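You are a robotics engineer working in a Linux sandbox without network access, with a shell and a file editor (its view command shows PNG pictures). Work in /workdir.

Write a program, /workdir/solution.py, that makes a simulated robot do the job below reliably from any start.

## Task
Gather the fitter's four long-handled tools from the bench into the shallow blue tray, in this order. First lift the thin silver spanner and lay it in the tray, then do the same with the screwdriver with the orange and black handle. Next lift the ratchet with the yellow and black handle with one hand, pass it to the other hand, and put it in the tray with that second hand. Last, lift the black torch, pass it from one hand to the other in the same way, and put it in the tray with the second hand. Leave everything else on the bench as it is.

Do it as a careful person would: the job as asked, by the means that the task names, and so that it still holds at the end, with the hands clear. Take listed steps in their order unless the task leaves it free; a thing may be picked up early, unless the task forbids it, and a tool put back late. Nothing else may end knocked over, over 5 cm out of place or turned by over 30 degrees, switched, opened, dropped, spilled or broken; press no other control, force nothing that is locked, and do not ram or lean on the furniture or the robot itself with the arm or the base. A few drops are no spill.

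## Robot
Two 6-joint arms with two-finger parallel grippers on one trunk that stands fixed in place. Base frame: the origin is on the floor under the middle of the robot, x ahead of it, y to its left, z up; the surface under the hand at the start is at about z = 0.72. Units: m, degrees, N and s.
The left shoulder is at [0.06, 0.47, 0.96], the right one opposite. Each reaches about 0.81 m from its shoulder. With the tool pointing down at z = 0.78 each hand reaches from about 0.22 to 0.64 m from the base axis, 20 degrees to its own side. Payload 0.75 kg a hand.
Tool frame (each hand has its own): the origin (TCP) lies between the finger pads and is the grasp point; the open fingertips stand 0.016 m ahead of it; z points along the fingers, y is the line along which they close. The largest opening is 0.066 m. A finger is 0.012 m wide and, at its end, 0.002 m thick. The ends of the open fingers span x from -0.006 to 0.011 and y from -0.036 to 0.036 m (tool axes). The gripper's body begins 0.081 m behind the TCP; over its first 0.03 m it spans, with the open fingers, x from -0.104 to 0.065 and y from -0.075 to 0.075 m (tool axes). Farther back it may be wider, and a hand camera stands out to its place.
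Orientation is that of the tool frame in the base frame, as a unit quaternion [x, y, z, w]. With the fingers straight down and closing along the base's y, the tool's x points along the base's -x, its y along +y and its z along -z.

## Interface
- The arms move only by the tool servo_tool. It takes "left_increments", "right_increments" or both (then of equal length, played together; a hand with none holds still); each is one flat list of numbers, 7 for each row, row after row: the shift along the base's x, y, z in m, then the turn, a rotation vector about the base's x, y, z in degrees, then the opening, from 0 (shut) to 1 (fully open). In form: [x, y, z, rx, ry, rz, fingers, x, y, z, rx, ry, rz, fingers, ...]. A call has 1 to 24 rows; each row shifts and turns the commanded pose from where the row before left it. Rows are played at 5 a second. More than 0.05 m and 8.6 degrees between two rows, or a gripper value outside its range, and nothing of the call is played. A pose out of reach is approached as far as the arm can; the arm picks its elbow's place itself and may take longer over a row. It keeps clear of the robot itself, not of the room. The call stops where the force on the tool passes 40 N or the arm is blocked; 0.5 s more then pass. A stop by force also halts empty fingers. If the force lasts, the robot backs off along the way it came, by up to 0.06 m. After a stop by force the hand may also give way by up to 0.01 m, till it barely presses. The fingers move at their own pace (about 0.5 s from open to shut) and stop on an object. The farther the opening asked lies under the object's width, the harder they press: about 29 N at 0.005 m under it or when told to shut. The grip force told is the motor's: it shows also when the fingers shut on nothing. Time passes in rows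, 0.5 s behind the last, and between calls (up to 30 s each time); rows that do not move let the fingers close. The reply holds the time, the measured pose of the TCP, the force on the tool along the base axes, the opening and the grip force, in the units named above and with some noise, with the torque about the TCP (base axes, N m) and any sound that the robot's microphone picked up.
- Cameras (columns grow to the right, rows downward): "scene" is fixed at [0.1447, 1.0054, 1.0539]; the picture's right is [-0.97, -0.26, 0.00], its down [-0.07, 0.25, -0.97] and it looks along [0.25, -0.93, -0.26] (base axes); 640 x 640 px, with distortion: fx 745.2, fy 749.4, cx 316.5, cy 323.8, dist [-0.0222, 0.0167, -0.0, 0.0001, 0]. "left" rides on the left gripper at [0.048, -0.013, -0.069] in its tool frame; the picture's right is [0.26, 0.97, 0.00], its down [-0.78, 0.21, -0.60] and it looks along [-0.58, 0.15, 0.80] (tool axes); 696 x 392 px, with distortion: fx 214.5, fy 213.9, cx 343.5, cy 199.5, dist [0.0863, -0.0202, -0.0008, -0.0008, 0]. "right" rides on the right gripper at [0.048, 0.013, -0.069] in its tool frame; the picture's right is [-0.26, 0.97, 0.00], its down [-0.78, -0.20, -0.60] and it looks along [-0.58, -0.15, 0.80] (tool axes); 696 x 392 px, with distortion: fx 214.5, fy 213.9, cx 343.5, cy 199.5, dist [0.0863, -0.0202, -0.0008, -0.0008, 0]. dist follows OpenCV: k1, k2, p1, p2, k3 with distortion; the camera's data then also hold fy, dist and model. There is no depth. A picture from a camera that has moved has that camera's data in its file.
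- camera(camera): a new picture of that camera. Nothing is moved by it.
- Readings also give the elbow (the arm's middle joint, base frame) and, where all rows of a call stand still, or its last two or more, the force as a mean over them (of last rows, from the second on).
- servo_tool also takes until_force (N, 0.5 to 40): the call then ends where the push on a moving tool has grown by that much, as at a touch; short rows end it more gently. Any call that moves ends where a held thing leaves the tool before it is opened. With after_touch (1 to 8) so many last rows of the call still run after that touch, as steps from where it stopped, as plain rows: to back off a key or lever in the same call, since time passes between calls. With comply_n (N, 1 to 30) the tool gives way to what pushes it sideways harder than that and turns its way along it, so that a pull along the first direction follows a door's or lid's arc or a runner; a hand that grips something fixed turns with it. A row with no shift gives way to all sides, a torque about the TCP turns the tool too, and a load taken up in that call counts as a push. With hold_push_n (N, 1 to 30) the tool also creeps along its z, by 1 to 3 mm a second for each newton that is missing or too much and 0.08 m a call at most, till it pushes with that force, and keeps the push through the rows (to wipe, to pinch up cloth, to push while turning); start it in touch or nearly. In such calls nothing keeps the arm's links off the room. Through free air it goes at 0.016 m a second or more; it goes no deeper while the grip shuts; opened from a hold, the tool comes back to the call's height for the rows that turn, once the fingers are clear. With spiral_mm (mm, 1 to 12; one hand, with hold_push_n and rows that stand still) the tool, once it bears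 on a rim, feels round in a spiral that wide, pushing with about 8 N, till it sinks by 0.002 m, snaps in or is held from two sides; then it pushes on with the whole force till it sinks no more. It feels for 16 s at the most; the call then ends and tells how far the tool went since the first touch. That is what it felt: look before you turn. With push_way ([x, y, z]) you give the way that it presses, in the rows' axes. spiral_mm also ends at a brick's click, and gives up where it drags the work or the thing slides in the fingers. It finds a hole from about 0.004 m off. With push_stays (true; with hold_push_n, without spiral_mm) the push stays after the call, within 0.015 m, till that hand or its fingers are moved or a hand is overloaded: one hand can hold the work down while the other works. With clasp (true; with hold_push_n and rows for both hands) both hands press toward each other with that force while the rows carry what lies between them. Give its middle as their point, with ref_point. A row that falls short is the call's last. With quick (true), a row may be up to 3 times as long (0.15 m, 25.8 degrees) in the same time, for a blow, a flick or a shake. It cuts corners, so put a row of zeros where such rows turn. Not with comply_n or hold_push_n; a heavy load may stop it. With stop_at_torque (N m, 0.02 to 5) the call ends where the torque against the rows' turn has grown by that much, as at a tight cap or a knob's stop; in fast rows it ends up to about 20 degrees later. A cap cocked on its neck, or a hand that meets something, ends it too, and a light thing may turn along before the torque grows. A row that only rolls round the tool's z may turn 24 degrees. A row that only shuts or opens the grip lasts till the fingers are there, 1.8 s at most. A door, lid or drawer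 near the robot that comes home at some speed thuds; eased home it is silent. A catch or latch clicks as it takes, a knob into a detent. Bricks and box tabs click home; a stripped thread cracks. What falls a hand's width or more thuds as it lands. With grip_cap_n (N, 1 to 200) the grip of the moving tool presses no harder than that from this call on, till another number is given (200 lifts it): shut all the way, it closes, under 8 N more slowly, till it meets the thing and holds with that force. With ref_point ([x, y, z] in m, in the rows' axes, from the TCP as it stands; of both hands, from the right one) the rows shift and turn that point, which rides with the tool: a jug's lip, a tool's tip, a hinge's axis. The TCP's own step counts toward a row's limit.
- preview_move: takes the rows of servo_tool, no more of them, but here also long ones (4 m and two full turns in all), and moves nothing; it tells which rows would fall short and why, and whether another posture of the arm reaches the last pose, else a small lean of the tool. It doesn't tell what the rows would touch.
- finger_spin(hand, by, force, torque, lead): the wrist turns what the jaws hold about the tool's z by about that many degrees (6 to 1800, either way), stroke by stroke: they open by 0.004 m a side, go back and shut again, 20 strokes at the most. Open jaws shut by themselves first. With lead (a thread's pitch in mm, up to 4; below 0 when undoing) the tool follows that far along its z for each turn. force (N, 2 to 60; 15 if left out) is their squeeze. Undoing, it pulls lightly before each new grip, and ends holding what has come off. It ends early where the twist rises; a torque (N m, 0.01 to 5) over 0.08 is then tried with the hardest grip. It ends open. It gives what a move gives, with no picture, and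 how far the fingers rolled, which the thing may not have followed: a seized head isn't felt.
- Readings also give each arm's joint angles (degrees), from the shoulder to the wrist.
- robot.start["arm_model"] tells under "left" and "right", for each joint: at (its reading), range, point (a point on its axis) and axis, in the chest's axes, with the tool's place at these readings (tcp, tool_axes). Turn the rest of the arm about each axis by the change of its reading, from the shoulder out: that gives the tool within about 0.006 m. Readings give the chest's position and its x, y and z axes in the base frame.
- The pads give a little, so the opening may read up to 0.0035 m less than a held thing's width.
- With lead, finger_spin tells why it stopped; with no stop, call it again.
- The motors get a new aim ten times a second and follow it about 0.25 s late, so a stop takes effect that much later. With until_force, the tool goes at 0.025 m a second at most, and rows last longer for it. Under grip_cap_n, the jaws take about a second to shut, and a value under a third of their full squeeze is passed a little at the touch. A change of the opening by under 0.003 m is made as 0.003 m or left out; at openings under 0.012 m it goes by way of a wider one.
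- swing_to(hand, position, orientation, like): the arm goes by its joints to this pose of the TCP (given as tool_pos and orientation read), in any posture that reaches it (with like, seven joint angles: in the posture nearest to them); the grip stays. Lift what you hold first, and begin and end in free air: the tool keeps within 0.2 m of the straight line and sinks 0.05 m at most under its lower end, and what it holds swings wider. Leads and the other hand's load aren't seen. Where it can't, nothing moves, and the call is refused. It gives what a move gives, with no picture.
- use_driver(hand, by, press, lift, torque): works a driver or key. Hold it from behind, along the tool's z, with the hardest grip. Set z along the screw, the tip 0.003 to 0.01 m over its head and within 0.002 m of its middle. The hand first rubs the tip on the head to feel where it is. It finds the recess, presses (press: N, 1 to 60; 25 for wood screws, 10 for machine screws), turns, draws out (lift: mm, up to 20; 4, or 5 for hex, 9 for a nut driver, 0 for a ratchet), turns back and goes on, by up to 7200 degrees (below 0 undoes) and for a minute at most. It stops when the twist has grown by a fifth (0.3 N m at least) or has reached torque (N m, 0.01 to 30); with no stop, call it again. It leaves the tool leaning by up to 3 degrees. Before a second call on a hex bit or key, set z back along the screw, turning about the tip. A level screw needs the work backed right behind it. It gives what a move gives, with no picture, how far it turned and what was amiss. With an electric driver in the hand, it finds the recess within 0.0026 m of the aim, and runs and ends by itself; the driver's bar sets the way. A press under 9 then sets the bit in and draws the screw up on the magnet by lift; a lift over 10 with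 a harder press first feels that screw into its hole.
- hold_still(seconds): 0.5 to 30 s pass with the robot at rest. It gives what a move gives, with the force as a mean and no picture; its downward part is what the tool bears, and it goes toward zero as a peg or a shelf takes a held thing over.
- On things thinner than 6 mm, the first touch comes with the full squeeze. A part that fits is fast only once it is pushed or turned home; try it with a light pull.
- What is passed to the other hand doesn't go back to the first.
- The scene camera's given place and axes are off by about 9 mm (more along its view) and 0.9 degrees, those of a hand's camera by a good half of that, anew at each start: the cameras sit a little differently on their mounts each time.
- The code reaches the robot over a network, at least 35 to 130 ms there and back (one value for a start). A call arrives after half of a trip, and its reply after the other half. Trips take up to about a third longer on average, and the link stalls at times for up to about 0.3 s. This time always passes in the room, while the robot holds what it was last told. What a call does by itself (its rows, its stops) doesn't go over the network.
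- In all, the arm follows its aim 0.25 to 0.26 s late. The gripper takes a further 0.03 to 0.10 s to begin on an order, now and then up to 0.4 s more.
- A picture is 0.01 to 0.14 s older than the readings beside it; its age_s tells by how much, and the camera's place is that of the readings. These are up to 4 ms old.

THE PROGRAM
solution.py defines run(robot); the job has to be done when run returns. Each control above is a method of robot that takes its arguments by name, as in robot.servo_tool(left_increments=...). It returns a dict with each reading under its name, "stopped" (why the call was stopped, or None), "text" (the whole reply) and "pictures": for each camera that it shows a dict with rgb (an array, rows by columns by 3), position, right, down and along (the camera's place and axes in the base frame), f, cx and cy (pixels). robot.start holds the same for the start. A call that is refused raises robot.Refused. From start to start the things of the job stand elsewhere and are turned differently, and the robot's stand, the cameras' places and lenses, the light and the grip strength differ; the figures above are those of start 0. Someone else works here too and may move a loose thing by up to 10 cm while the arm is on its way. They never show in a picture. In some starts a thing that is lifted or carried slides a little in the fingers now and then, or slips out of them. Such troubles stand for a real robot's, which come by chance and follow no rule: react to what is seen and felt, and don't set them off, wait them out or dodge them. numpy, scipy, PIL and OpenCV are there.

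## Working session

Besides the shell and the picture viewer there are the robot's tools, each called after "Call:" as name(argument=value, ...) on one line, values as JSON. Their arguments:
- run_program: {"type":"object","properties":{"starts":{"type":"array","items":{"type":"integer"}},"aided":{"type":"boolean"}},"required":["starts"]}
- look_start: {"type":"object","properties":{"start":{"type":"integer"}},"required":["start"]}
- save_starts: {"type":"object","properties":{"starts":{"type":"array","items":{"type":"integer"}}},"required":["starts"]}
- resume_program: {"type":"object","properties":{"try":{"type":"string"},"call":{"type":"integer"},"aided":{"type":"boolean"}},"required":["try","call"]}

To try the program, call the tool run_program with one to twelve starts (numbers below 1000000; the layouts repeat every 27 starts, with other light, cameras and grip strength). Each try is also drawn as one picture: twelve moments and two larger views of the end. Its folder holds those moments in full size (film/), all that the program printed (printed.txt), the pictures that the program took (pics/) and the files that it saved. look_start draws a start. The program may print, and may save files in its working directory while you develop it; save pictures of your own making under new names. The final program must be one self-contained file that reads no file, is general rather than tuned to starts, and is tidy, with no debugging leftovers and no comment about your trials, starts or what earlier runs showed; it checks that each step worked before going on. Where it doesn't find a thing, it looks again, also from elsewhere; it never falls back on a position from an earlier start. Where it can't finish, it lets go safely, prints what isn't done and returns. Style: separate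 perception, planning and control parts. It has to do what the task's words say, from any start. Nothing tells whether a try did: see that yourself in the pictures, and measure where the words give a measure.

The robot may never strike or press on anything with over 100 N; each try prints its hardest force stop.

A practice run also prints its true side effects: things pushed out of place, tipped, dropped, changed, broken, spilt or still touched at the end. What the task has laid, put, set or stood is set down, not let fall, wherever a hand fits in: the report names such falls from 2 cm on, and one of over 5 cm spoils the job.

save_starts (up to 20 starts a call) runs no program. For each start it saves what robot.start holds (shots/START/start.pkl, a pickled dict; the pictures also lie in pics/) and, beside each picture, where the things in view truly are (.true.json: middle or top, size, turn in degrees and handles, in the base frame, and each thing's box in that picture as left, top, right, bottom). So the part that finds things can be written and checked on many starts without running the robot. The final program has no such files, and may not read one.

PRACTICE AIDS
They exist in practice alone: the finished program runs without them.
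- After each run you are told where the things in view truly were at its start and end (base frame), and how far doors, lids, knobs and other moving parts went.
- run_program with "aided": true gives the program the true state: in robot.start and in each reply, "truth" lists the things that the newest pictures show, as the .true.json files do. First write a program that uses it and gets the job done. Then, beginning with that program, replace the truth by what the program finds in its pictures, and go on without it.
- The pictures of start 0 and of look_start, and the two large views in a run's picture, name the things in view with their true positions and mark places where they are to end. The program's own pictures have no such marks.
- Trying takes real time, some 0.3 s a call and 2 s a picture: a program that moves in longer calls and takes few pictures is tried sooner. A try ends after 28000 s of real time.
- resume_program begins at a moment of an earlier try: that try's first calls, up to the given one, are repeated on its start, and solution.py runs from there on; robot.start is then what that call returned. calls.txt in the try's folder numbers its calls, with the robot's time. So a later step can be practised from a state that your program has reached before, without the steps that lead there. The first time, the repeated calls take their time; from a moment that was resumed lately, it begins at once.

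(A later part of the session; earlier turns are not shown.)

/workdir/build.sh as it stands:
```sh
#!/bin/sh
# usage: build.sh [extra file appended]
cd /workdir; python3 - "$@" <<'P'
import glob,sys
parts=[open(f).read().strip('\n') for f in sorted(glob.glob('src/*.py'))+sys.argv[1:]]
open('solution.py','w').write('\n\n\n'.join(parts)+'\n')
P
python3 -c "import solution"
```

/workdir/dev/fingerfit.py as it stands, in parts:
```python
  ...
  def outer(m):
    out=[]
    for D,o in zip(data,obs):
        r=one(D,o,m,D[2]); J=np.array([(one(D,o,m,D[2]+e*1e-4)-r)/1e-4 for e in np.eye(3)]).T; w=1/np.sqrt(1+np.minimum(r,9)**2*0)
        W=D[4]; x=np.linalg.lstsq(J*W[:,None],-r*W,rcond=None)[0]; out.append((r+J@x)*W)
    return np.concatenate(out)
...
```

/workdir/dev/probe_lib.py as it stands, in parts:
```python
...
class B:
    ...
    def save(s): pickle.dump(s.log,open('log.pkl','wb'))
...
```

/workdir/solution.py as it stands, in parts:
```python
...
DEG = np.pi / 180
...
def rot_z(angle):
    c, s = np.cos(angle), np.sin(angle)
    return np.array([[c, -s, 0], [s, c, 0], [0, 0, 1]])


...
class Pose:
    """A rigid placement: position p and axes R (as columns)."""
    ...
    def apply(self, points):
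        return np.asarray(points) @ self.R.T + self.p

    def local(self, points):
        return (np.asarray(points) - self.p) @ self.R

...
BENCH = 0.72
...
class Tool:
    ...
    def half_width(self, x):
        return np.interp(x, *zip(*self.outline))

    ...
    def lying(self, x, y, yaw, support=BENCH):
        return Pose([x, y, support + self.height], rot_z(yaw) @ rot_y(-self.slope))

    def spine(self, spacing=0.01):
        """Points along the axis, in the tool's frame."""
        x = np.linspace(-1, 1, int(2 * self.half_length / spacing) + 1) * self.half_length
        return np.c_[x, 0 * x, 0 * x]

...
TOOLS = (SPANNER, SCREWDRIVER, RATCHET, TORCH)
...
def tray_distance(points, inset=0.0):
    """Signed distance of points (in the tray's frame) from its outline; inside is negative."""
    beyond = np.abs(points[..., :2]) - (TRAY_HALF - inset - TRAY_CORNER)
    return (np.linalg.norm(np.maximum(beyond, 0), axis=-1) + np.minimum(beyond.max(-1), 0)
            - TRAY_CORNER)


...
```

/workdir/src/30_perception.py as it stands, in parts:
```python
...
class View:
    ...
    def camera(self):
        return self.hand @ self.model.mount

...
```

Call:
run_program(starts=[224,225,226,227,228,229], aided=false)

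```text
start 224: the program ran to its end; ended at 406 s after 210 calls; force stops 0; side effects: none; picture: runs/045_start224/film.png
truly, at the start (base frame, m): spanner middle [0.384, -0.458, 0.724], turned 58.0 degrees; work tray top [0.339, -0.111, 0.722], turned -1.0 degrees; cross screwdriver middle [0.338, 0.184, 0.735], turned -102.0 degrees; ratchet middle [0.484, 0.146, 0.736], turned 54.0 degrees; work tray middle [0.339, -0.111, 0.731], turned -1.0 degrees; torch middle [0.411, 0.447, 0.742], turned 175.0 degrees; cleaner spray bottle trigger middle [0.554, -0.275, 0.9], turned to -0.0 degrees (shut 0.0, open 20.0); cleaner spray bottle middle [0.57, -0.302, 0.832], turned -60.0 degrees; oil bottle cap middle [0.58, -0.471, 0.897], turned -90.0 degrees; red-taped reject bush middle [0.63, 0.04, 0.756], turned -90.0 degrees; metal sleeve middle [0.61, 0.229, 0.755], turned -90.0 degrees; way oil bottle middle [0.58, -0.471, 0.811], turned -90.0 degrees; grooved bush middle [0.65, 0.16, 0.756], turned -90.0 degrees; rubber stamp middle [0.58, 0.349, 0.759], turned -80.0 degrees
truly, at the end (base frame, m): spanner middle [0.359, -0.097, 0.728], turned -178.0 degrees; work tray top [0.339, -0.109, 0.722], turned -1.0 degrees; cross screwdriver middle [0.332, -0.119, 0.732], turned -177.0 degrees; ratchet middle [0.352, -0.149, 0.736], turned 1.0 degrees; work tray middle [0.339, -0.109, 0.731], turned -1.0 degrees; torch middle [0.341, -0.075, 0.739], turned 0.0 degrees; cleaner spray bottle trigger middle [0.554, -0.275, 0.9], turned to -0.0 degrees (shut 0.0, open 20.0); oil bottle cap middle [0.58, -0.471, 0.897], turned -90.0 degrees; cleaner spray bottle middle [0.57, -0.302, 0.832], turned -60.0 degrees; way oil bottle middle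 [0.58, -0.471, 0.811], turned -90.0 degrees; rubber stamp middle [0.58, 0.349, 0.759], turned -80.0 degrees
truly, parts that move: cleaner spray bottle trigger turns from 0 (shut) to 20 (open) degrees: -0 at the start, -0 to -0 on the way, -0 at the end; gauge plunger slides from 0 (shut) to 14 (open) mm: -0 at the start, -0 to -0 on the way, -0 at the end; press lever turns from 0 (shut) to 58 (open) degrees: -0 at the start, -0 to -0 on the way, -0 at the end; press ram slides from 0 (shut) to 19 (open) mm: 0 at the start, 0 to 0 on the way, 0 at the end; left bench drawer slides from 0 (shut) to 340 (open) mm: 0 at the start, 0 to 0 on the way, 0 at the end; right bench drawer slides from 0 (shut) to 340 (open) mm: 0 at the start, 0 to 0 on the way, 0 at the end; parts scale tare button slides from 0 (shut) to 2 (open) mm: -0 at the start, -0 to -0 on the way, -0 at the end
The screwdriver: it has been moved.
All four lie in the tray.

start 225: the program ran to its end; ended at 371 s after 188 calls; force stops 0; side effects: none; picture: runs/045_start225/film.png
truly, at the start (base frame, m): spanner middle [0.395, -0.287, 0.724], turned 115.0 degrees; work tray top [0.37, 0.049, 0.722], turned -161.0 degrees; cross screwdriver middle [0.33, 0.401, 0.735], turned -36.0 degrees; ratchet middle [0.448, 0.269, 0.736], turned 173.0 degrees; work tray middle [0.37, 0.049, 0.731], turned -161.0 degrees; torch middle [0.388, 0.669, 0.742], turned 113.0 degrees; cleaner spray bottle trigger middle [0.554, -0.105, 0.9], turned to -0.0 degrees (shut 0.0, open 20.0); cleaner spray bottle middle [0.57, -0.132, 0.832], turned -60.0 degrees; red-taped reject bush middle [0.63, -0.01, 0.756], turned -90.0 degrees; grooved bush middle [0.65, 0.11, 0.756], turned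 -90.0 degrees; metal sleeve middle [0.61, 0.398, 0.755], turned -90.0 degrees; right bench drawer middle [0.395, -0.207, 0.594], slid to 0.0 (shut 0.0, open 0.34); rubber stamp middle [0.58, 0.518, 0.759], turned -80.0 degrees; oil bottle cap middle [0.58, -0.302, 0.897], turned -90.0 degrees
truly, at the end (base frame, m): spanner middle [0.358, 0.027, 0.728], turned -164.0 degrees; work tray top [0.371, 0.047, 0.722], turned -162.0 degrees; cross screwdriver middle [0.376, 0.057, 0.74], turned -159.0 degrees; ratchet middle [0.344, 0.091, 0.737], turned -162.0 degrees; work tray middle [0.371, 0.047, 0.731], turned -162.0 degrees; torch middle [0.367, 0.002, 0.741], turned 13.0 degrees; oil bottle cap middle [0.58, -0.302, 0.897], turned -90.0 degrees; way oil bottle middle [0.58, -0.302, 0.811], turned -90.0 degrees; rubber stamp middle [0.58, 0.518, 0.759], turned -80.0 degrees; metal sleeve middle [0.61, 0.398, 0.755], turned -90.0 degrees; cleaner spray bottle trigger middle [0.554, -0.105, 0.9], turned to -0.0 degrees (shut 0.0, open 20.0); cleaner spray bottle middle [0.57, -0.132, 0.832], turned -60.0 degrees
truly, parts that move: cleaner spray bottle trigger turns from 0 (shut) to 20 (open) degrees: -0 at the start, -0 to -0 on the way, -0 at the end; right bench drawer slides from 0 (shut) to 340 (open) mm: 0 at the start, 0 to 0 on the way, 0 at the end; gauge plunger slides from 0 (shut) to 14 (open) mm: -0 at the start, -0 to -0 on the way, -0 at the end; press ram slides from 0 (shut) to 19 (open) mm: 0 at the start, 0 to 0 on the way, 0 at the end; press lever turns from 0 (shut) to 58 (open) degrees: -0 at the start, -0 to -0 on the way, -0 at the end; left bench drawer slides from 0 (shut) to 340 (open) mm: 0 at the start, 0 to 0 on the way, 0 at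 the end; parts scale tare button slides from 0 (shut) to 2 (open) mm: -0 at the start, -0 to -0 on the way, -0 at the end
The torch: it has been moved.
All four lie in the tray.

start 226: the program ran to its end; ended at 402 s after 198 calls; force stops 0; side effects: none; picture: runs/045_start226/film.png
truly, at the start (base frame, m): spanner middle [0.355, -0.425, 0.724], turned 116.0 degrees; work tray top [0.332, -0.17, 0.722], turned -106.0 degrees; cross screwdriver middle [0.297, 0.296, 0.735], turned -84.0 degrees; ratchet middle [0.414, 0.174, 0.736], turned -97.0 degrees; work tray middle [0.332, -0.17, 0.731], turned -106.0 degrees; torch middle [0.375, 0.482, 0.742], turned -143.0 degrees; cleaner spray bottle trigger middle [0.504, -0.248, 0.9], turned to -0.0 degrees (shut 0.0, open 20.0); cleaner spray bottle middle [0.52, -0.275, 0.832], turned -60.0 degrees; oil bottle cap middle [0.53, -0.445, 0.897], turned -90.0 degrees; red-taped reject bush middle [0.58, -0.01, 0.756], turned -90.0 degrees; way oil bottle middle [0.53, -0.445, 0.811], turned -90.0 degrees; metal sleeve middle [0.56, 0.255, 0.755], turned -90.0 degrees; grooved bush middle [0.6, 0.11, 0.756], turned -90.0 degrees; gauge plunger middle [0.775, -0.25, 0.901], slid to -0.0 (shut 0.0, open 0.014); rubber stamp middle [0.53, 0.375, 0.759], turned -80.0 degrees; parts scale tare button middle [0.704, -0.065, 0.739], slid to -0.0 (shut 0.0, open 0.002)
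truly, at the end (base frame, m): spanner middle [0.32, -0.142, 0.728], turned -105.0 degrees; work tray top [0.331, -0.169, 0.722], turned -106.0 degrees; cross screwdriver middle [0.338, -0.175, 0.732], turned -108.0 degrees; ratchet middle [0.292, -0.151, 0.736], turned -106.0 degrees; work tray middle [0.331, -0.169, 0.731], turned -106.0 degrees; torch middle [0.364, -0.217, 0.739], turned -106.0 degrees; oil bottle cap middle [0.53, -0.445, 0.897], turned -90.0 degrees; cleaner spray bottle trigger middle [0.504, -0.248, 0.9], turned to -0.0 degrees (shut 0.0, open 20.0); way oil bottle middle [0.53, -0.445, 0.811], turned -90.0 degrees; cleaner spray bottle middle [0.52, -0.275, 0.832], turned -60.0 degrees; rubber stamp middle [0.53, 0.375, 0.759], turned -80.0 degrees; metal sleeve middle [0.56, 0.255, 0.755], turned -90.0 degrees
truly, parts that move: cleaner spray bottle trigger turns from 0 (shut) to 20 (open) degrees: -0 at the start, -0 to -0 on the way, -0 at the end; gauge plunger slides from 0 (shut) to 14 (open) mm: -0 at the start, -0 to -0 on the way, -0 at the end; parts scale tare button slides from 0 (shut) to 2 (open) mm: -0 at the start, -0 to -0 on the way, -0 at the end; press ram slides from 0 (shut) to 19 (open) mm: 0 at the start, 0 to 0 on the way, 0 at the end; press lever turns from 0 (shut) to 58 (open) degrees: -0 at the start, -0 to -0 on the way, -0 at the end
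All four lie in the tray.

start 227: the program ran to its end; ended at 392 s after 207 calls; force stops 0; side effects: none; picture: runs/045_start227/film.png
truly, at the start (base frame, m): spanner middle [0.345, -0.309, 0.724], turned -10.0 degrees; work tray top [0.358, -0.038, 0.722], turned 159.0 degrees; cross screwdriver middle [0.38, 0.336, 0.735], turned 0.0 degrees; ratchet middle [0.419, 0.207, 0.736], turned -47.0 degrees; work tray middle [0.358, -0.038, 0.731], turned 159.0 degrees; torch middle [0.414, 0.58, 0.742], turned -162.0 degrees; cleaner spray bottle trigger middle [0.504, -0.197, 0.9], turned to -0.0 degrees (shut 0.0, open 20.0); cleaner spray bottle middle [0.52, -0.224, 0.832], turned -60.0 degrees; red-taped reject bush middle [0.58, -0.06, 0.756], turned -90.0 degrees; grooved bush middle [0.6, 0.06, 0.756], turned -90.0 degrees; metal sleeve middle [0.56, 0.306, 0.755], turned -90.0 degrees; oil bottle cap middle [0.53, -0.394, 0.897], turned -90.0 degrees; rubber stamp middle [0.53, 0.426, 0.759], turned -80.0 degrees; way oil bottle middle [0.53, -0.394, 0.811], turned -90.0 degrees; parts scale tare button middle [0.704, -0.115, 0.739], slid to -0.0 (shut 0.0, open 0.002)
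truly, at the end (base frame, m): spanner middle [0.372, -0.068, 0.728], turned -21.0 degrees; work tray top [0.357, -0.042, 0.722], turned 159.0 degrees; cross screwdriver middle [0.347, -0.034, 0.739], turned -25.0 degrees; ratchet middle [0.342, -0.083, 0.736], turned -22.0 degrees; work tray middle [0.357, -0.042, 0.731], turned 159.0 degrees; torch middle [0.4, -0.01, 0.739], turned -20.0 degrees; oil bottle cap middle [0.53, -0.394, 0.897], turned -90.0 degrees; cleaner spray bottle trigger middle [0.504, -0.197, 0.9], turned to -0.0 degrees (shut 0.0, open 20.0); way oil bottle middle [0.53, -0.394, 0.811], turned -90.0 degrees; cleaner spray bottle middle [0.52, -0.224, 0.832], turned -60.0 degrees; rubber stamp middle [0.53, 0.426, 0.759], turned -80.0 degrees; metal sleeve middle [0.56, 0.306, 0.755], turned -90.0 degrees
truly, parts that move: cleaner spray bottle trigger turns from 0 (shut) to 20 (open) degrees: -0 at the start, -0 to -0 on the way, -0 at the end; parts scale tare button slides from 0 (shut) to 2 (open) mm: -0 at the start, -0 to -0 on the way, -0 at the end; gauge plunger slides from 0 (shut) to 14 (open) mm: -0 at the start, -0 to -0 on the way, -0 at the end; press ram slides from 0 (shut) to 19 (open) mm: 0 at the start, 0 to 0 on the way, 0 at the end; press lever turns from 0 (shut) to 58 (open) degrees: -0 at the start, -0 to -0 on the way, -0 at the end
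The spanner: it has been moved.
All four lie in the tray.

start 228: the program ran to its end; ended at 390 s after 193 calls; force stops 0; side effects: none; picture: runs/045_start228/film.png
truly, at the start (base frame, m): spanner middle [0.311, -0.256, 0.724], turned -166.0 degrees; work tray top [0.372, -0.019, 0.722], turned 179.0 degrees; cross screwdriver middle [0.283, 0.361, 0.735], turned 176.0 degrees; ratchet middle [0.492, 0.187, 0.736], turned -11.0 degrees; work tray middle [0.372, -0.019, 0.731], turned 179.0 degrees; torch middle [0.293, 0.585, 0.742], turned 103.0 degrees; rubber stamp middle [0.53, 0.415, 0.759], turned -80.0 degrees; metal sleeve middle [0.56, 0.295, 0.755], turned -90.0 degrees; cleaner spray bottle trigger middle [0.504, -0.208, 0.9], turned to -0.0 degrees (shut 0.0, open 20.0); red-taped reject bush middle [0.58, -0.01, 0.756], turned -90.0 degrees; marker pen middle [0.655, 0.55, 0.729], turned -96.0 degrees; cleaner spray bottle middle [0.52, -0.235, 0.832], turned -60.0 degrees; grooved bush middle [0.6, 0.11, 0.756], turned -90.0 degrees
truly, at the end (base frame, m): spanner middle [0.354, -0.036, 0.728], turned 2.0 degrees; cross screwdriver middle [0.363, -0.016, 0.734], turned -5.0 degrees; ratchet middle [0.384, -0.06, 0.736], turned 1.0 degrees; work tray middle [0.373, -0.019, 0.731], turned 179.0 degrees; torch middle [0.397, 0.026, 0.739], turned 0.0 degrees; oil bottle cap middle [0.53, -0.405, 0.897], turned -90.0 degrees; cleaner spray bottle trigger middle [0.504, -0.208, 0.9], turned to -0.0 degrees (shut 0.0, open 20.0); way oil bottle middle [0.53, -0.405, 0.811], turned -90.0 degrees; cleaner spray bottle middle [0.52, -0.235, 0.832], turned -60.0 degrees; rubber stamp middle [0.53, 0.415, 0.759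], turned -80.0 degrees; metal sleeve middle [0.56, 0.295, 0.755], turned -90.0 degrees
truly, parts that move: cleaner spray bottle trigger turns from 0 (shut) to 20 (open) degrees: -0 at the start, -0 to -0 on the way, -0 at the end; gauge plunger slides from 0 (shut) to 14 (open) mm: -0 at the start, -0 to -0 on the way, -0 at the end; parts scale tare button slides from 0 (shut) to 2 (open) mm: -0 at the start, -0 to -0 on the way, -0 at the end; press ram slides from 0 (shut) to 19 (open) mm: 0 at the start, 0 to 0 on the way, 0 at the end; press lever turns from 0 (shut) to 58 (open) degrees: -0 at the start, -0 to -0 on the way, -0 at the end; left bench drawer slides from 0 (shut) to 340 (open) mm: 0 at the start, 0 to 0 on the way, 0 at the end
The screwdriver: it has been moved.
All four lie in the tray.

start 229: the program ran to its end; ended at 358 s after 179 calls; force stops 0; side effects: none; picture: runs/045_start229/film.png
truly, at the start (base frame, m): spanner middle [0.292, -0.258, 0.724], turned -155.0 degrees; work tray top [0.358, -0.001, 0.722], turned 177.0 degrees; cross screwdriver middle [0.477, 0.3, 0.735], turned 0.0 degrees; ratchet middle [0.426, 0.176, 0.736], turned 39.0 degrees; work tray middle [0.358, -0.001, 0.731], turned 177.0 degrees; torch middle [0.458, 0.386, 0.742], turned -159.0 degrees; rubber stamp middle [0.627, 0.39, 0.759], turned -80.0 degrees; cleaner spray bottle trigger middle [0.601, -0.233, 0.9], turned to -0.0 degrees (shut 0.0, open 20.0); metal sleeve middle [0.657, 0.27, 0.755], turned -90.0 degrees; red-taped reject bush middle [0.63, 0.04, 0.756], turned -90.0 degrees; cleaner spray bottle middle [0.617, -0.26, 0.832], turned -60.0 degrees; grooved bush middle [0.65, 0.16, 0.756], turned -90.0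 degrees; marker pen middle [0.705, 0.6, 0.729], turned -96.0 degrees
truly, at the end (base frame, m): spanner middle [0.381, -0.019, 0.728], turned 176.0 degrees; work tray top [0.359, -0.003, 0.722], turned 177.0 degrees; cross screwdriver middle [0.352, 0.005, 0.739], turned 179.0 degrees; ratchet middle [0.35, 0.049, 0.736], turned 179.0 degrees; work tray middle [0.359, -0.003, 0.731], turned 177.0 degrees; torch middle [0.335, -0.043, 0.74], turned 4.0 degrees; oil bottle cap middle [0.627, -0.43, 0.897], turned -90.0 degrees; cleaner spray bottle trigger middle [0.601, -0.233, 0.9], turned to -0.0 degrees (shut 0.0, open 20.0); way oil bottle middle [0.627, -0.43, 0.811], turned -90.0 degrees; cleaner spray bottle middle [0.617, -0.26, 0.832], turned -60.0 degrees; rubber stamp middle [0.627, 0.39, 0.759], turned -80.0 degrees
truly, parts that move: cleaner spray bottle trigger turns from 0 (shut) to 20 (open) degrees: -0 at the start, -0 to -0 on the way, -0 at the end; gauge plunger slides from 0 (shut) to 14 (open) mm: -0 at the start, -0 to -0 on the way, -0 at the end; press lever turns from 0 (shut) to 58 (open) degrees: -0 at the start, -0 to -0 on the way, -0 at the end; press ram slides from 0 (shut) to 19 (open) mm: 0 at the start, 0 to 0 on the way, 0 at the end; parts scale tare button slides from 0 (shut) to 2 (open) mm: -0 at the start, -0 to -0 on the way, -0 at the end; left bench drawer slides from 0 (shut) to 340 (open) mm: 0 at the start, 0 to 0 on the way, 0 at the end; right bench drawer slides from 0 (shut) to 340 (open) mm: 0 at the start, 0 to 0 on the way, 0 at the end
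All four lie in the tray.
```

Call:
run_program(starts=[230,231,232,233,234,235], aided=false)

```text
start 230: the program ran to its end; ended at 452 s after 207 calls; force stops 0; side effects: none; picture: runs/046_start230/film.png
truly, at the start (base frame, m): spanner middle [0.418, -0.45, 0.724], turned 85.0 degrees; work tray top [0.314, -0.166, 0.722], turned 111.0 degrees; cross screwdriver middle [0.456, 0.376, 0.735], turned 111.0 degrees; ratchet middle [0.397, 0.177, 0.736], turned -171.0 degrees; work tray middle [0.314, -0.166, 0.731], turned 111.0 degrees; torch middle [0.33, 0.458, 0.742], turned 76.0 degrees; cleaner spray bottle trigger middle [0.52, -0.283, 0.9], turned to -0.0 degrees (shut 0.0, open 20.0); cleaner spray bottle middle [0.536, -0.31, 0.832], turned -60.0 degrees; red-taped reject bush middle [0.63, -0.01, 0.756], turned -90.0 degrees; oil bottle cap middle [0.546, -0.48, 0.897], turned -90.0 degrees; metal sleeve middle [0.576, 0.22, 0.755], turned -90.0 degrees; rubber stamp middle [0.546, 0.34, 0.759], turned -80.0 degrees; way oil bottle middle [0.546, -0.48, 0.811], turned -90.0 degrees; grooved bush middle [0.65, 0.11, 0.756], turned -90.0 degrees; parts scale tare button middle [0.754, -0.065, 0.739], slid to -0.0 (shut 0.0, open 0.002)
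truly, at the end (base frame, m): spanner middle [0.301, -0.202, 0.728], turned -65.0 degrees; work tray top [0.314, -0.165, 0.722], turned 110.0 degrees; cross screwdriver middle [0.32, -0.15, 0.732], turned -64.0 degrees; ratchet middle [0.262, -0.179, 0.736], turned -70.0 degrees; work tray middle [0.314, -0.165, 0.731], turned 110.0 degrees; torch middle [0.355, -0.147, 0.739], turned 112.0 degrees; cleaner spray bottle trigger middle [0.52, -0.283, 0.9], turned to -0.0 degrees (shut 0.0, open 20.0); oil bottle cap middle [0.546, -0.48, 0.897], turned -90.0 degrees; cleaner spray bottle middle [0.536, -0.31, 0.832], turned -60.0 degrees; way oil bottle middle [0.546, -0.48, 0.811], turned -90.0 degrees; rubber stamp middle [0.546, 0.34, 0.759], turned -80.0 degrees; metal sleeve middle [0.576, 0.22, 0.755], turned -90.0 degrees
truly, parts that move: cleaner spray bottle trigger turns from 0 (shut) to 20 (open) degrees: -0 at the start, -0 to -0 on the way, -0 at the end; parts scale tare button slides from 0 (shut) to 2 (open) mm: -0 at the start, -0 to -0 on the way, -0 at the end; gauge plunger slides from 0 (shut) to 14 (open) mm: -0 at the start, -0 to -0 on the way, -0 at the end; press ram slides from 0 (shut) to 19 (open) mm: 0 at the start, 0 to 0 on the way, 0 at the end; press lever turns from 0 (shut) to 58 (open) degrees: -0 at the start, -0 to -0 on the way, -0 at the end; right bench drawer slides from 0 (shut) to 340 (open) mm: 0 at the start, 0 to 0 on the way, 0 at the end; left bench drawer slides from 0 (shut) to 340 (open) mm: 0 at the start, 0 to 0 on the way, 0 at the end
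The screwdriver: it has been moved.
All four lie in the tray.

start 231: the program ran to its end; ended at 453 s after 228 calls; force stops 0; side effects: none; picture: runs/046_start231/film.png
truly, at the start (base frame, m): spanner middle [0.324, -0.478, 0.724], turned -14.0 degrees; work tray top [0.3, -0.207, 0.722], turned 25.0 degrees; cross screwdriver middle [0.458, 0.246, 0.735], turned 86.0 degrees; ratchet middle [0.324, 0.128, 0.736], turned -77.0 degrees; work tray middle [0.3, -0.207, 0.731], turned 25.0 degrees; torch middle [0.363, 0.454, 0.742], turned 170.0 degrees; cleaner spray bottle trigger middle [0.504, -0.334, 0.9], turned to -0.0 degrees (shut 0.0, open 20.0); cleaner spray bottle middle [0.52, -0.361, 0.832], turned -60.0 degrees; metal sleeve middle [0.56, 0.169, 0.755], turned -90.0 degrees; rubber stamp middle [0.53, 0.289, 0.759], turned -80.0 degrees; oil bottle cap middle [0.53, -0.531, 0.897], turned -90.0 degrees; grooved bush middle [0.6, 0.11, 0.756], turned -90.0 degrees; way oil bottle middle [0.53, -0.531, 0.811], turned -90.0 degrees; gauge plunger middle [0.775, -0.25, 0.901], slid to -0.0 (shut 0.0, open 0.014); red-taped reject bush middle [0.58, -0.01, 0.756], turned -90.0 degrees; press ram middle [0.75, -0.45, 0.896], slid to 0.0 (shut 0.0, open 0.019)
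truly, at the end (base frame, m): spanner middle [0.315, -0.176, 0.728], turned -156.0 degrees; work tray top [0.3, -0.207, 0.722], turned 25.0 degrees; cross screwdriver middle [0.291, -0.217, 0.737], turned 29.0 degrees; ratchet middle [0.281, -0.155, 0.736], turned -155.0 degrees; work tray middle [0.3, -0.207, 0.731], turned 25.0 degrees; torch middle [0.343, -0.234, 0.74], turned 33.0 degrees; cleaner spray bottle trigger middle [0.504, -0.334, 0.9], turned to -0.0 degrees (shut 0.0, open 20.0); oil bottle cap middle [0.53, -0.531, 0.897], turned -90.0 degrees; cleaner spray bottle middle [0.52, -0.361, 0.832], turned -60.0 degrees; way oil bottle middle [0.53, -0.531, 0.811], turned -90.0 degrees; rubber stamp middle [0.53, 0.289, 0.759], turned -80.0 degrees; metal sleeve middle [0.56, 0.169, 0.755], turned -90.0 degrees
truly, parts that move: cleaner spray bottle trigger turns from 0 (shut) to 20 (open) degrees: -0 at the start, -0 to -0 on the way, -0 at the end; gauge plunger slides from 0 (shut) to 14 (open) mm: -0 at the start, -0 to -0 on the way, -0 at the end; press ram slides from 0 (shut) to 19 (open) mm: 0 at the start, 0 to 0 on the way, 0 at the end; parts scale tare button slides from 0 (shut) to 2 (open) mm: -0 at the start, -0 to -0 on the way, -0 at the end; press lever turns from 0 (shut) to 58 (open) degrees: -0 at the start, -0 to -0 on the way, -0 at the end; right bench drawer slides from 0 (shut) to 340 (open) mm: 0 at the start, 0 to 0 on the way, 0 at the end
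The screwdriver: stopped in row 7 (left hand): the held thing left the tool.
The ratchet: stopped in row 8 (left hand): the held thing left the tool.
All four lie in the tray.

start 232: the program ran to its end; ended at 395 s after 205 calls; force stops 0; side effects: none; picture: runs/046_start232/film.png
truly, at the start (base frame, m): spanner middle [0.405, -0.291, 0.724], turned 11.0 degrees; work tray top [0.346, 0.024, 0.722], turned -146.0 degrees; cross screwdriver middle [0.381, 0.378, 0.735], turned 17.0 degrees; ratchet middle [0.504, 0.253, 0.736], turned -176.0 degrees; work tray middle [0.346, 0.024, 0.731], turned -146.0 degrees; torch middle [0.292, 0.558, 0.742], turned 169.0 degrees; cleaner spray bottle trigger middle [0.554, -0.155, 0.9], turned to -0.0 degrees (shut 0.0, open 20.0); rubber stamp middle [0.58, 0.468, 0.759], turned -80.0 degrees; metal sleeve middle [0.61, 0.348, 0.755], turned -90.0 degrees; cleaner spray bottle middle [0.57, -0.182, 0.832], turned -60.0 degrees; red-taped reject bush middle [0.63, -0.01, 0.756], turned -90.0 degrees; grooved bush middle [0.65, 0.11, 0.756], turned -90.0 degrees; oil bottle cap middle [0.58, -0.352, 0.897], turned -90.0 degrees; marker pen middle [0.705, 0.55, 0.729], turned -96.0 degrees; way oil bottle middle [0.58, -0.352, 0.811], turned -90.0 degrees
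truly, at the end (base frame, m): spanner middle [0.361, 0.003, 0.728], turned -145.0 degrees; work tray top [0.35, 0.02, 0.722], turned -147.0 degrees; cross screwdriver middle [0.379, -0.016, 0.739], turned -149.0 degrees; ratchet middle [0.321, 0.065, 0.736], turned -147.0 degrees; work tray middle [0.35, 0.02, 0.731], turned -147.0 degrees; torch middle [0.324, 0.022, 0.739], turned 35.0 degrees; oil bottle cap middle [0.58, -0.352, 0.897], turned -90.0 degrees; way oil bottle middle [0.58, -0.352, 0.811], turned -90.0 degrees; cleaner spray bottle trigger middle [0.554, -0.155, 0.9], turned to -0.0 degrees (shut 0.0, open 20.0); rubber stamp middle [0.58, 0.468, 0.759], turned -80.0 degrees; cleaner spray bottle middle [0.57, -0.182, 0.832], turned -60.0 degrees; metal sleeve middle [0.61, 0.348, 0.755], turned -90.0 degrees
truly, parts that move: cleaner spray bottle trigger turns from 0 (shut) to 20 (open) degrees: -0 at the start, -0 to -0 on the way, -0 at the end; gauge plunger slides from 0 (shut) to 14 (open) mm: -0 at the start, -0 to -0 on the way, -0 at the end; press ram slides from 0 (shut) to 19 (open) mm: 0 at the start, 0 to 0 on the way, 0 at the end; press lever turns from 0 (shut) to 58 (open) degrees: -0 at the start, -0 to -0 on the way, -0 at the end; left bench drawer slides from 0 (shut) to 340 (open) mm: 0 at the start, 0 to 0 on the way, 0 at the end; parts scale tare button slides from 0 (shut) to 2 (open) mm: -0 at the start, -0 to -0 on the way, -0 at the end; right bench drawer slides from 0 (shut) to 340 (open) mm: 0 at the start, 0 to 0 on the way, 0 at the end
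The ratchet: stopped in row 6 (left hand): the held thing left the tool.
The torch: it has been moved.
All four lie in the tray.

start 233: the program ran to its end; ended at 447 s after 226 calls; force stops 0; side effects: none; picture: runs/046_start233/film.png
truly, at the start (base frame, m): spanner middle [0.464, -0.32, 0.724], turned 102.0 degrees; work tray top [0.37, -0.028, 0.722], turned 114.0 degrees; cross screwdriver middle [0.48, 0.356, 0.735], turned 0.0 degrees; ratchet middle [0.471, 0.195, 0.736], turned 9.0 degrees; work tray middle [0.37, -0.028, 0.731], turned 114.0 degrees; torch middle [0.518, 0.545, 0.742], turned -4.0 degrees; metal sleeve middle [0.66, 0.326, 0.755], turned -90.0 degrees; cleaner spray bottle trigger middle [0.604, -0.177, 0.9], turned to -0.0 degrees (shut 0.0, open 20.0); rubber stamp middle [0.63, 0.446, 0.759], turned -80.0 degrees; grooved bush middle [0.7, 0.11, 0.756], turned -90.0 degrees; cleaner spray bottle middle [0.62, -0.204, 0.832], turned -60.0 degrees
truly, at the end (base frame, m): spanner middle [0.347, -0.023, 0.728], turned -62.0 degrees; work tray top [0.369, -0.029, 0.722], turned 114.0 degrees; cross screwdriver middle [0.373, -0.013, 0.737], turned -61.0 degrees; ratchet middle [0.334, -0.051, 0.736], turned -64.0 degrees; work tray middle [0.369, -0.029, 0.731], turned 114.0 degrees; torch middle [0.421, -0.029, 0.739], turned -63.0 degrees; oil bottle cap middle [0.63, -0.374, 0.897], turned -90.0 degrees; way oil bottle middle [0.63, -0.374, 0.811], turned -90.0 degrees; cleaner spray bottle trigger middle [0.604, -0.177, 0.9], turned to -0.0 degrees (shut 0.0, open 20.0); rubber stamp middle [0.63, 0.446, 0.759], turned -80.0 degrees; left bench drawer middle [0.445, 0.387, 0.594], slid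 to 0.0 (shut 0.0, open 0.34)
truly, parts that move: cleaner spray bottle trigger turns from 0 (shut) to 20 (open) degrees: -0 at the start, -0 to -0 on the way, -0 at the end; press lever turns from 0 (shut) to 58 (open) degrees: -0 at the start, -0 to -0 on the way, -0 at the end; left bench drawer slides from 0 (shut) to 340 (open) mm: 0 at the start, 0 to 0 on the way, 0 at the end; right bench drawer slides from 0 (shut) to 340 (open) mm: 0 at the start, 0 to 0 on the way, 0 at the end; parts scale tare button slides from 0 (shut) to 2 (open) mm: -0 at the start, -0 to -0 on the way, -0 at the end; gauge plunger slides from 0 (shut) to 14 (open) mm: -0 at the start, -0 to -0 on the way, -0 at the end; press ram slides from 0 (shut) to 19 (open) mm: 0 at the start, 0 to 0 on the way, 0 at the end
The screwdriver: it has been moved.
The screwdriver: it isn't where it was expected.
All four lie in the tray.

start 234: the program ran to its end; ended at 382 s after 184 calls; force stops 0; side effects: none; picture: runs/046_start234/film.png
truly, at the start (base frame, m): spanner middle [0.341, -0.318, 0.724], turned 132.0 degrees; work tray top [0.325, -0.089, 0.722], turned 180.0 degrees; cross screwdriver middle [0.279, 0.477, 0.735], turned -87.0 degrees; ratchet middle [0.33, 0.157, 0.736], turned -96.0 degrees; work tray middle [0.325, -0.089, 0.731], turned 180.0 degrees; torch middle [0.454, 0.599, 0.742], turned -130.0 degrees; cleaner spray bottle trigger middle [0.504, -0.163, 0.9], turned to -0.0 degrees (shut 0.0, open 20.0); metal sleeve middle [0.56, 0.341, 0.755], turned -90.0 degrees; rubber stamp middle [0.53, 0.461, 0.759], turned -80.0 degrees; cleaner spray bottle middle [0.52, -0.19, 0.832], turned -60.0 degrees; red-taped reject bush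 middle [0.58, -0.01, 0.756], turned -90.0 degrees; grooved bush middle [0.6, 0.11, 0.756], turned -90.0 degrees; oil bottle cap middle [0.53, -0.359, 0.897], turned -90.0 degrees; marker pen middle [0.655, 0.55, 0.729], turned -96.0 degrees; way oil bottle middle [0.53, -0.359, 0.811], turned -90.0 degrees; white wiper cloth middle [0.772, 0.278, 0.723], its own corners [[0.65, 0.38, 0.725], [0.668, 0.163, 0.723], [0.887, 0.18, 0.724], [0.87, 0.397, 0.723]], 100% lying open
truly, at the end (base frame, m): spanner middle [0.345, -0.108, 0.728], turned 180.0 degrees; work tray top [0.325, -0.087, 0.722], turned -180.0 degrees; cross screwdriver middle [0.327, -0.084, 0.739], turned 179.0 degrees; ratchet middle [0.334, -0.138, 0.737], turned -180.0 degrees; work tray middle [0.325, -0.087, 0.731], turned -180.0 degrees; torch middle [0.303, -0.045, 0.739], turned -175.0 degrees; oil bottle cap middle [0.53, -0.359, 0.897], turned -90.0 degrees; way oil bottle middle [0.53, -0.359, 0.811], turned -90.0 degrees; rubber stamp middle [0.53, 0.461, 0.759], turned -80.0 degrees; cleaner spray bottle middle [0.52, -0.19, 0.832], turned -60.0 degrees; metal sleeve middle [0.56, 0.341, 0.755], turned -90.0 degrees
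truly, parts that move: cleaner spray bottle trigger turns from 0 (shut) to 20 (open) degrees: -0 at the start, -0 to -0 on the way, -0 at the end; gauge plunger slides from 0 (shut) to 14 (open) mm: -0 at the start, -0 to -0 on the way, -0 at the end; parts scale tare button slides from 0 (shut) to 2 (open) mm: -0 at the start, -0 to -0 on the way, -0 at the end; press ram slides from 0 (shut) to 19 (open) mm: 0 at the start, 0 to 0 on the way, 0 at the end; press lever turns from 0 (shut) to 58 (open) degrees: -0 at the start, -0 to -0 on the way, -0 at the end
All four lie in the tray.

start 235: the program ran to its end; ended at 395 s after 199 calls; force stops 0; side effects: none; picture: runs/046_start235/film.png
truly, at the start (base frame, m): spanner middle [0.43, -0.332, 0.724], turned -179.0 degrees; work tray top [0.411, -0.144, 0.722], turned -107.0 degrees; cross screwdriver middle [0.47, 0.233, 0.735], turned 21.0 degrees; ratchet middle [0.489, 0.108, 0.736], turned -161.0 degrees; work tray middle [0.411, -0.144, 0.731], turned -107.0 degrees; torch middle [0.373, 0.354, 0.742], turned 161.0 degrees; rubber stamp middle [0.667, 0.29, 0.759], turned -80.0 degrees; metal sleeve middle [0.697, 0.17, 0.755], turned -90.0 degrees; grooved bush middle [0.7, 0.06, 0.756], turned -90.0 degrees; cleaner spray bottle trigger middle [0.641, -0.333, 0.9], turned to -0.0 degrees (shut 0.0, open 20.0); red-taped reject bush middle [0.68, -0.06, 0.756], turned -90.0 degrees; right bench drawer middle [0.445, -0.257, 0.594], slid to 0.0 (shut 0.0, open 0.34); cleaner spray bottle middle [0.657, -0.36, 0.832], turned -60.0 degrees
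truly, at the end (base frame, m): spanner middle [0.498, -0.141, 0.728], turned -106.0 degrees; work tray top [0.487, -0.116, 0.722], turned -107.0 degrees; cross screwdriver middle [0.443, -0.109, 0.732], turned 72.0 degrees; ratchet middle [0.543, -0.119, 0.736], turned -106.0 degrees; work tray middle [0.487, -0.116, 0.731], turned -107.0 degrees; torch middle [0.484, -0.079, 0.739], turned 77.0 degrees; cleaner spray bottle trigger middle [0.641, -0.333, 0.9], turned to -0.0 degrees (shut 0.0, open 20.0); oil bottle cap middle [0.667, -0.53, 0.897], turned -90.0 degrees; cleaner spray bottle middle [0.657, -0.36, 0.832], turned -60.0 degrees
truly, parts that move: cleaner spray bottle trigger turns from 0 (shut) to 20 (open) degrees: -0 at the start, -0 to -0 on the way, -0 at the end; right bench drawer slides from 0 (shut) to 340 (open) mm: 0 at the start, 0 to 0 on the way, 0 at the end; left bench drawer slides from 0 (shut) to 340 (open) mm: 0 at the start, 0 to 0 on the way, 0 at the end; gauge plunger slides from 0 (shut) to 14 (open) mm: -0 at the start, -0 to -0 on the way, -0 at the end; parts scale tare button slides from 0 (shut) to 2 (open) mm: -0 at the start, -0 to -0 on the way, -0 at the end
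All four lie in the tray.
```

View /workdir/runs/046_start235/film.png

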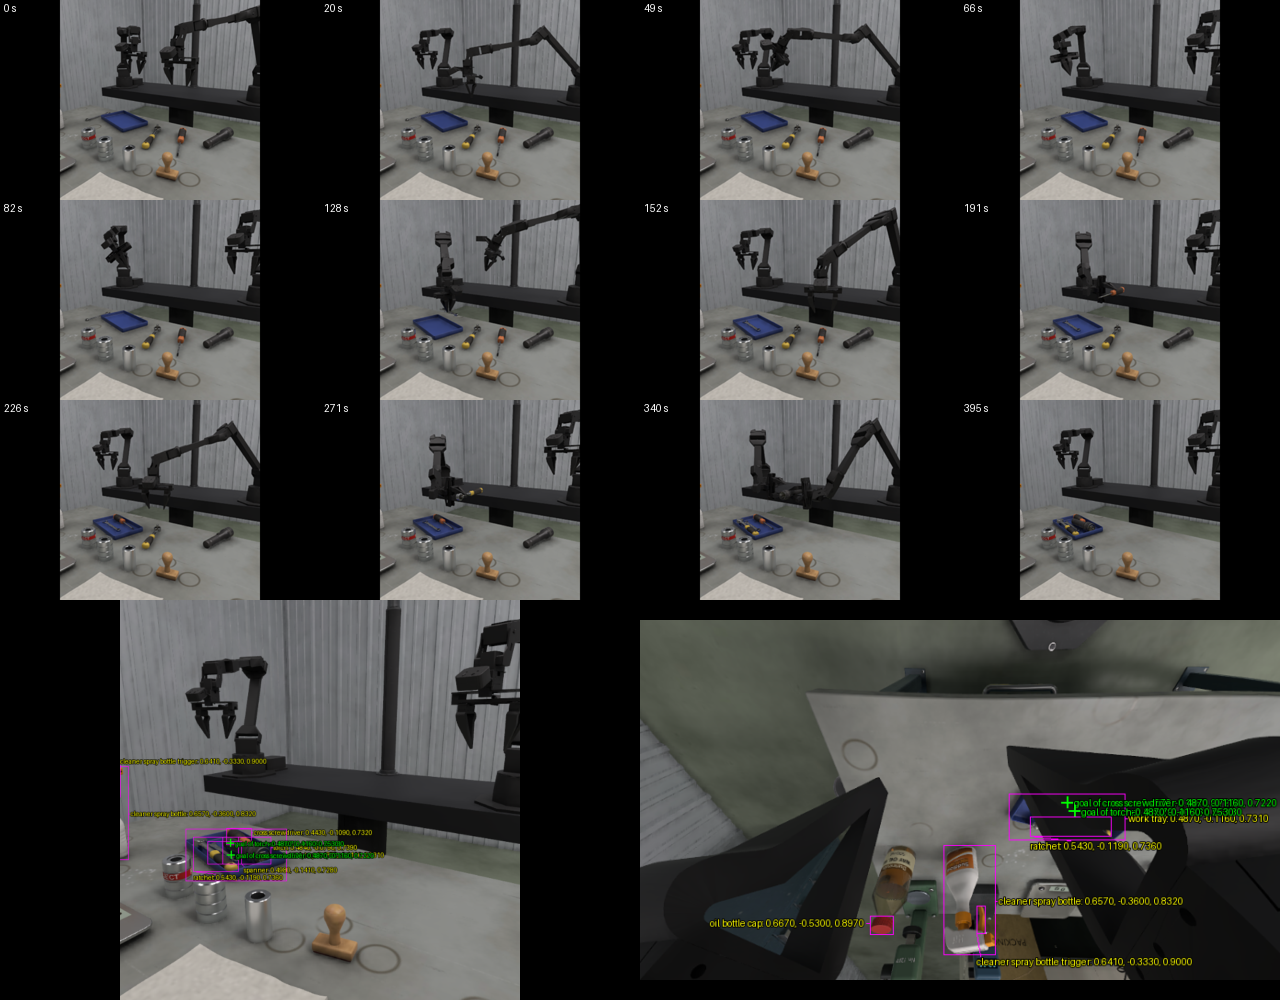

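```bash
cd /workdir && python3 - <<'P'
import numpy as np
from solution import *
# tray(x,y,yaw), then spanner, screwdriver, ratchet, torch (x,y,yaw) from the reports
R={224:[(.339,-.109,-1),(.359,-.097,-178),(.332,-.119,-177),(.352,-.149,1),(.341,-.075,0)],
225:[(.371,.047,-162),(.358,.027,-164),(.376,.057,-159),(.344,.091,-162),(.367,.002,13)],
226:[(.331,-.169,-106),(.32,-.142,-105),(.338,-.175,-108),(.292,-.151,-106),(.364,-.217,-106)],
227:[(.357,-.042,159),(.372,-.068,-21),(.347,-.034,-25),(.342,-.083,-22),(.4,-.01,-20)],
228:[(.373,-.019,179),(.354,-.036,2),(.363,-.016,-5),(.384,-.06,1),(.397,.026,0)],
229:[(.359,-.003,177),(.381,-.019,176),(.352,.005,179),(.35,.049,179),(.335,-.043,4)],
230:[(.314,-.165,110),(.301,-.202,-65),(.32,-.15,-64),(.262,-.179,-70),(.355,-.147,112)],
231:[(.3,-.207,25),(.315,-.176,-156),(.291,-.217,29),(.281,-.155,-155),(.343,-.234,33)],
232:[(.35,.02,-147),(.361,.003,-145),(.379,-.016,-149),(.321,.065,-147),(.324,.022,35)],
233:[(.369,-.029,114),(.347,-.023,-62),(.373,-.013,-61),(.334,-.051,-64),(.421,-.029,-63)],
234:[(.325,-.087,-180),(.345,-.108,180),(.327,-.084,179),(.334,-.138,-180),(.303,-.045,-175)],
235:[(.487,-.116,-107),(.498,-.141,-106),(.443,-.109,72),(.543,-.119,-106),(.484,-.079,77)]}
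for s,r in R.items():
    tray=Pose([*r[0][:2],BENCH],rot_z(r[0][2]*DEG)); out=[]
    for t,(x,y,a) in zip(TOOLS,r[1:]):
        sp=t.spine(.002); w=np.outer(t.half_width(sp[:,0]),[0,1,0]); P=t.lying(x,y,a*DEG).apply(np.r_[sp+w,sp-w])
        out.append(round(-tray_distance(tray.local(P)).max()*1000))
    print(s,'mm inside the outline',out)
P
python3 - <<'P'
from PIL import Image, ImageDraw
import glob,os
names=[f for f in sorted(glob.glob('/workdir/runs/046_start235/pics/*.png')) if 56<=int(os.path.basename(f)[:3])<=135][:12]
W,H=696*1//2,392*1//2
im=Image.new('RGB',(4*W,3*H))
for i,n in enumerate(names):
    a=Image.open(n).convert('RGB').resize((W,H)); ImageDraw.Draw(a).text((5,5),os.path.basename(n),fill='yellow'); im.paste(a,((i%4)*W,(i//4)*H))
im.save('/tmp/m207.png')
P
```

```text
224 mm inside the outline [23, 21, 17, 18]
225 mm inside the outline [24, 20, 8, 4]
226 mm inside the outline [20, 24, 16, 8]
227 mm inside the outline [20, 16, 14, 6]
228 mm inside the outline [24, 18, 16, 6]
229 mm inside the outline [20, 21, 6, 10]
230 mm inside the outline [12, 16, 5, 10]
231 mm inside the outline [16, 16, 3, 7]
232 mm inside the outline [38, 9, 5, 26]
233 mm inside the outline [29, 15, 16, 1]
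234 mm inside the outline [23, 26, 8, 12]
235 mm inside the outline [22, 12, 3, 11]
```

```bash
cd /workdir && sed -n 46,70p runs/046_start235/calls.txt | tr '\n' ';'; cat > solution.py <<'P'
def run(robot):
    s=robot.hold_still(seconds=0.5)
    print(s['right_tool_pos'],s['right_opening'])
    for c in ('scene','right'):
        print([(t['name'],t['centre'],t['yaw'],t.get('foot_top_z')) for t in robot.camera(camera=c)['truth'] if t['name'] in('work tray','spanner') and 'centre' in t])
P
```

```text
46 84.4 s servo_tool;47 104.3 s servo_tool;48 104.4 s camera;49 107.3 s servo_tool;50 107.4 s camera;51 108.9 s servo_tool;52 110.1 s servo_tool;53 111.9 s servo_tool;54 111.9 s camera;55 113.4 s servo_tool;56 115.6 s servo_tool;57 120.4 s servo_tool;58 123.2 s servo_tool;59 126.3 s servo_tool;60 126.4 s camera;61 128.3 s servo_tool;62 130.0 s servo_tool;63 131.7 s servo_tool;64 131.8 s camera;65 133.2 s servo_tool;66 134.4 s servo_tool;67 135.8 s servo_tool;68 137.5 s servo_tool;69 139.0 s servo_tool;70 142.1 s servo_tool;
```

Call:
resume_program(try="runs/046_start235", call=57, aided=true)

```text
start 235: the program ran to its end; ended at 122 s after 3 calls; force stops 0; side effects: spanner is still touched; picture: runs/047_start235/film.png
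truly, at the start (base frame, m): spanner middle [0.43, -0.332, 0.724], turned -179.0 degrees; work tray top [0.411, -0.144, 0.722], turned -107.0 degrees; cross screwdriver middle [0.47, 0.233, 0.735], turned 21.0 degrees; ratchet middle [0.489, 0.108, 0.736], turned -161.0 degrees; work tray middle [0.411, -0.144, 0.731], turned -107.0 degrees; torch middle [0.373, 0.354, 0.742], turned 161.0 degrees; rubber stamp middle [0.667, 0.29, 0.759], turned -80.0 degrees; metal sleeve middle [0.697, 0.17, 0.755], turned -90.0 degrees; grooved bush middle [0.7, 0.06, 0.756], turned -90.0 degrees; cleaner spray bottle trigger middle [0.641, -0.333, 0.9], turned to -0.0 degrees (shut 0.0, open 20.0); red-taped reject bush middle [0.68, -0.06, 0.756], turned -90.0 degrees; right bench drawer middle [0.445, -0.257, 0.594], slid to 0.0 (shut 0.0, open 0.34); cleaner spray bottle middle [0.657, -0.36, 0.832], turned -60.0 degrees
truly, at the end (base frame, m): spanner middle [0.474, -0.316, 0.772], turned -107.0 degrees; work tray top [0.486, -0.116, 0.722], turned -107.0 degrees; cross screwdriver middle [0.47, 0.233, 0.735], turned 21.0 degrees; ratchet middle [0.489, 0.108, 0.736], turned -161.0 degrees; work tray middle [0.486, -0.116, 0.731], turned -107.0 degrees; torch middle [0.373, 0.354, 0.742], turned 161.0 degrees; cleaner spray bottle middle [0.657, -0.36, 0.832], turned -60.0 degrees; cleaner spray bottle trigger middle [0.641, -0.333, 0.9], turned to -0.0 degrees (shut 0.0, open 20.0); red-taped reject bush middle [0.68, -0.06, 0.756], turned -90.0 degrees; grooved bush middle [0.7, 0.06, 0.756], turned -90.0 degrees
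truly, parts that move: cleaner spray bottle trigger turns from 0 (shut) to 20 (open) degrees: -0 at the start, -0 to -0 on the way, -0 at the end; right bench drawer slides from 0 (shut) to 340 (open) mm: 0 at the start, 0 to 0 on the way, 0 at the end; gauge plunger slides from 0 (shut) to 14 (open) mm: -0 at the start, -0 to -0 on the way, -0 at the end; parts scale tare button slides from 0 (shut) to 2 (open) mm: -0 at the start, -0 to -0 on the way, -0 at the end; press ram slides from 0 (shut) to 19 (open) mm: 0 at the start, 0 to 0 on the way, 0 at the end
[0.4726, -0.317, 0.7852] 0.0128
[('spanner', [0.474, -0.316, 0.772], -107.0, [0.767, 0.778]), ('work tray', [0.486, -0.116, 0.731], -107.0, [0.72, 0.742])]
[('spanner', [0.474, -0.316, 0.772], -107.0, [0.767, 0.778]), ('work tray', [0.486, -0.116, 0.731], -107.0, [0.72, 0.742])]
```

```bash
cd /workdir && ./build.sh && cmp solution.py dev/solution_v4.py && echo restored
```

```text
restored
```

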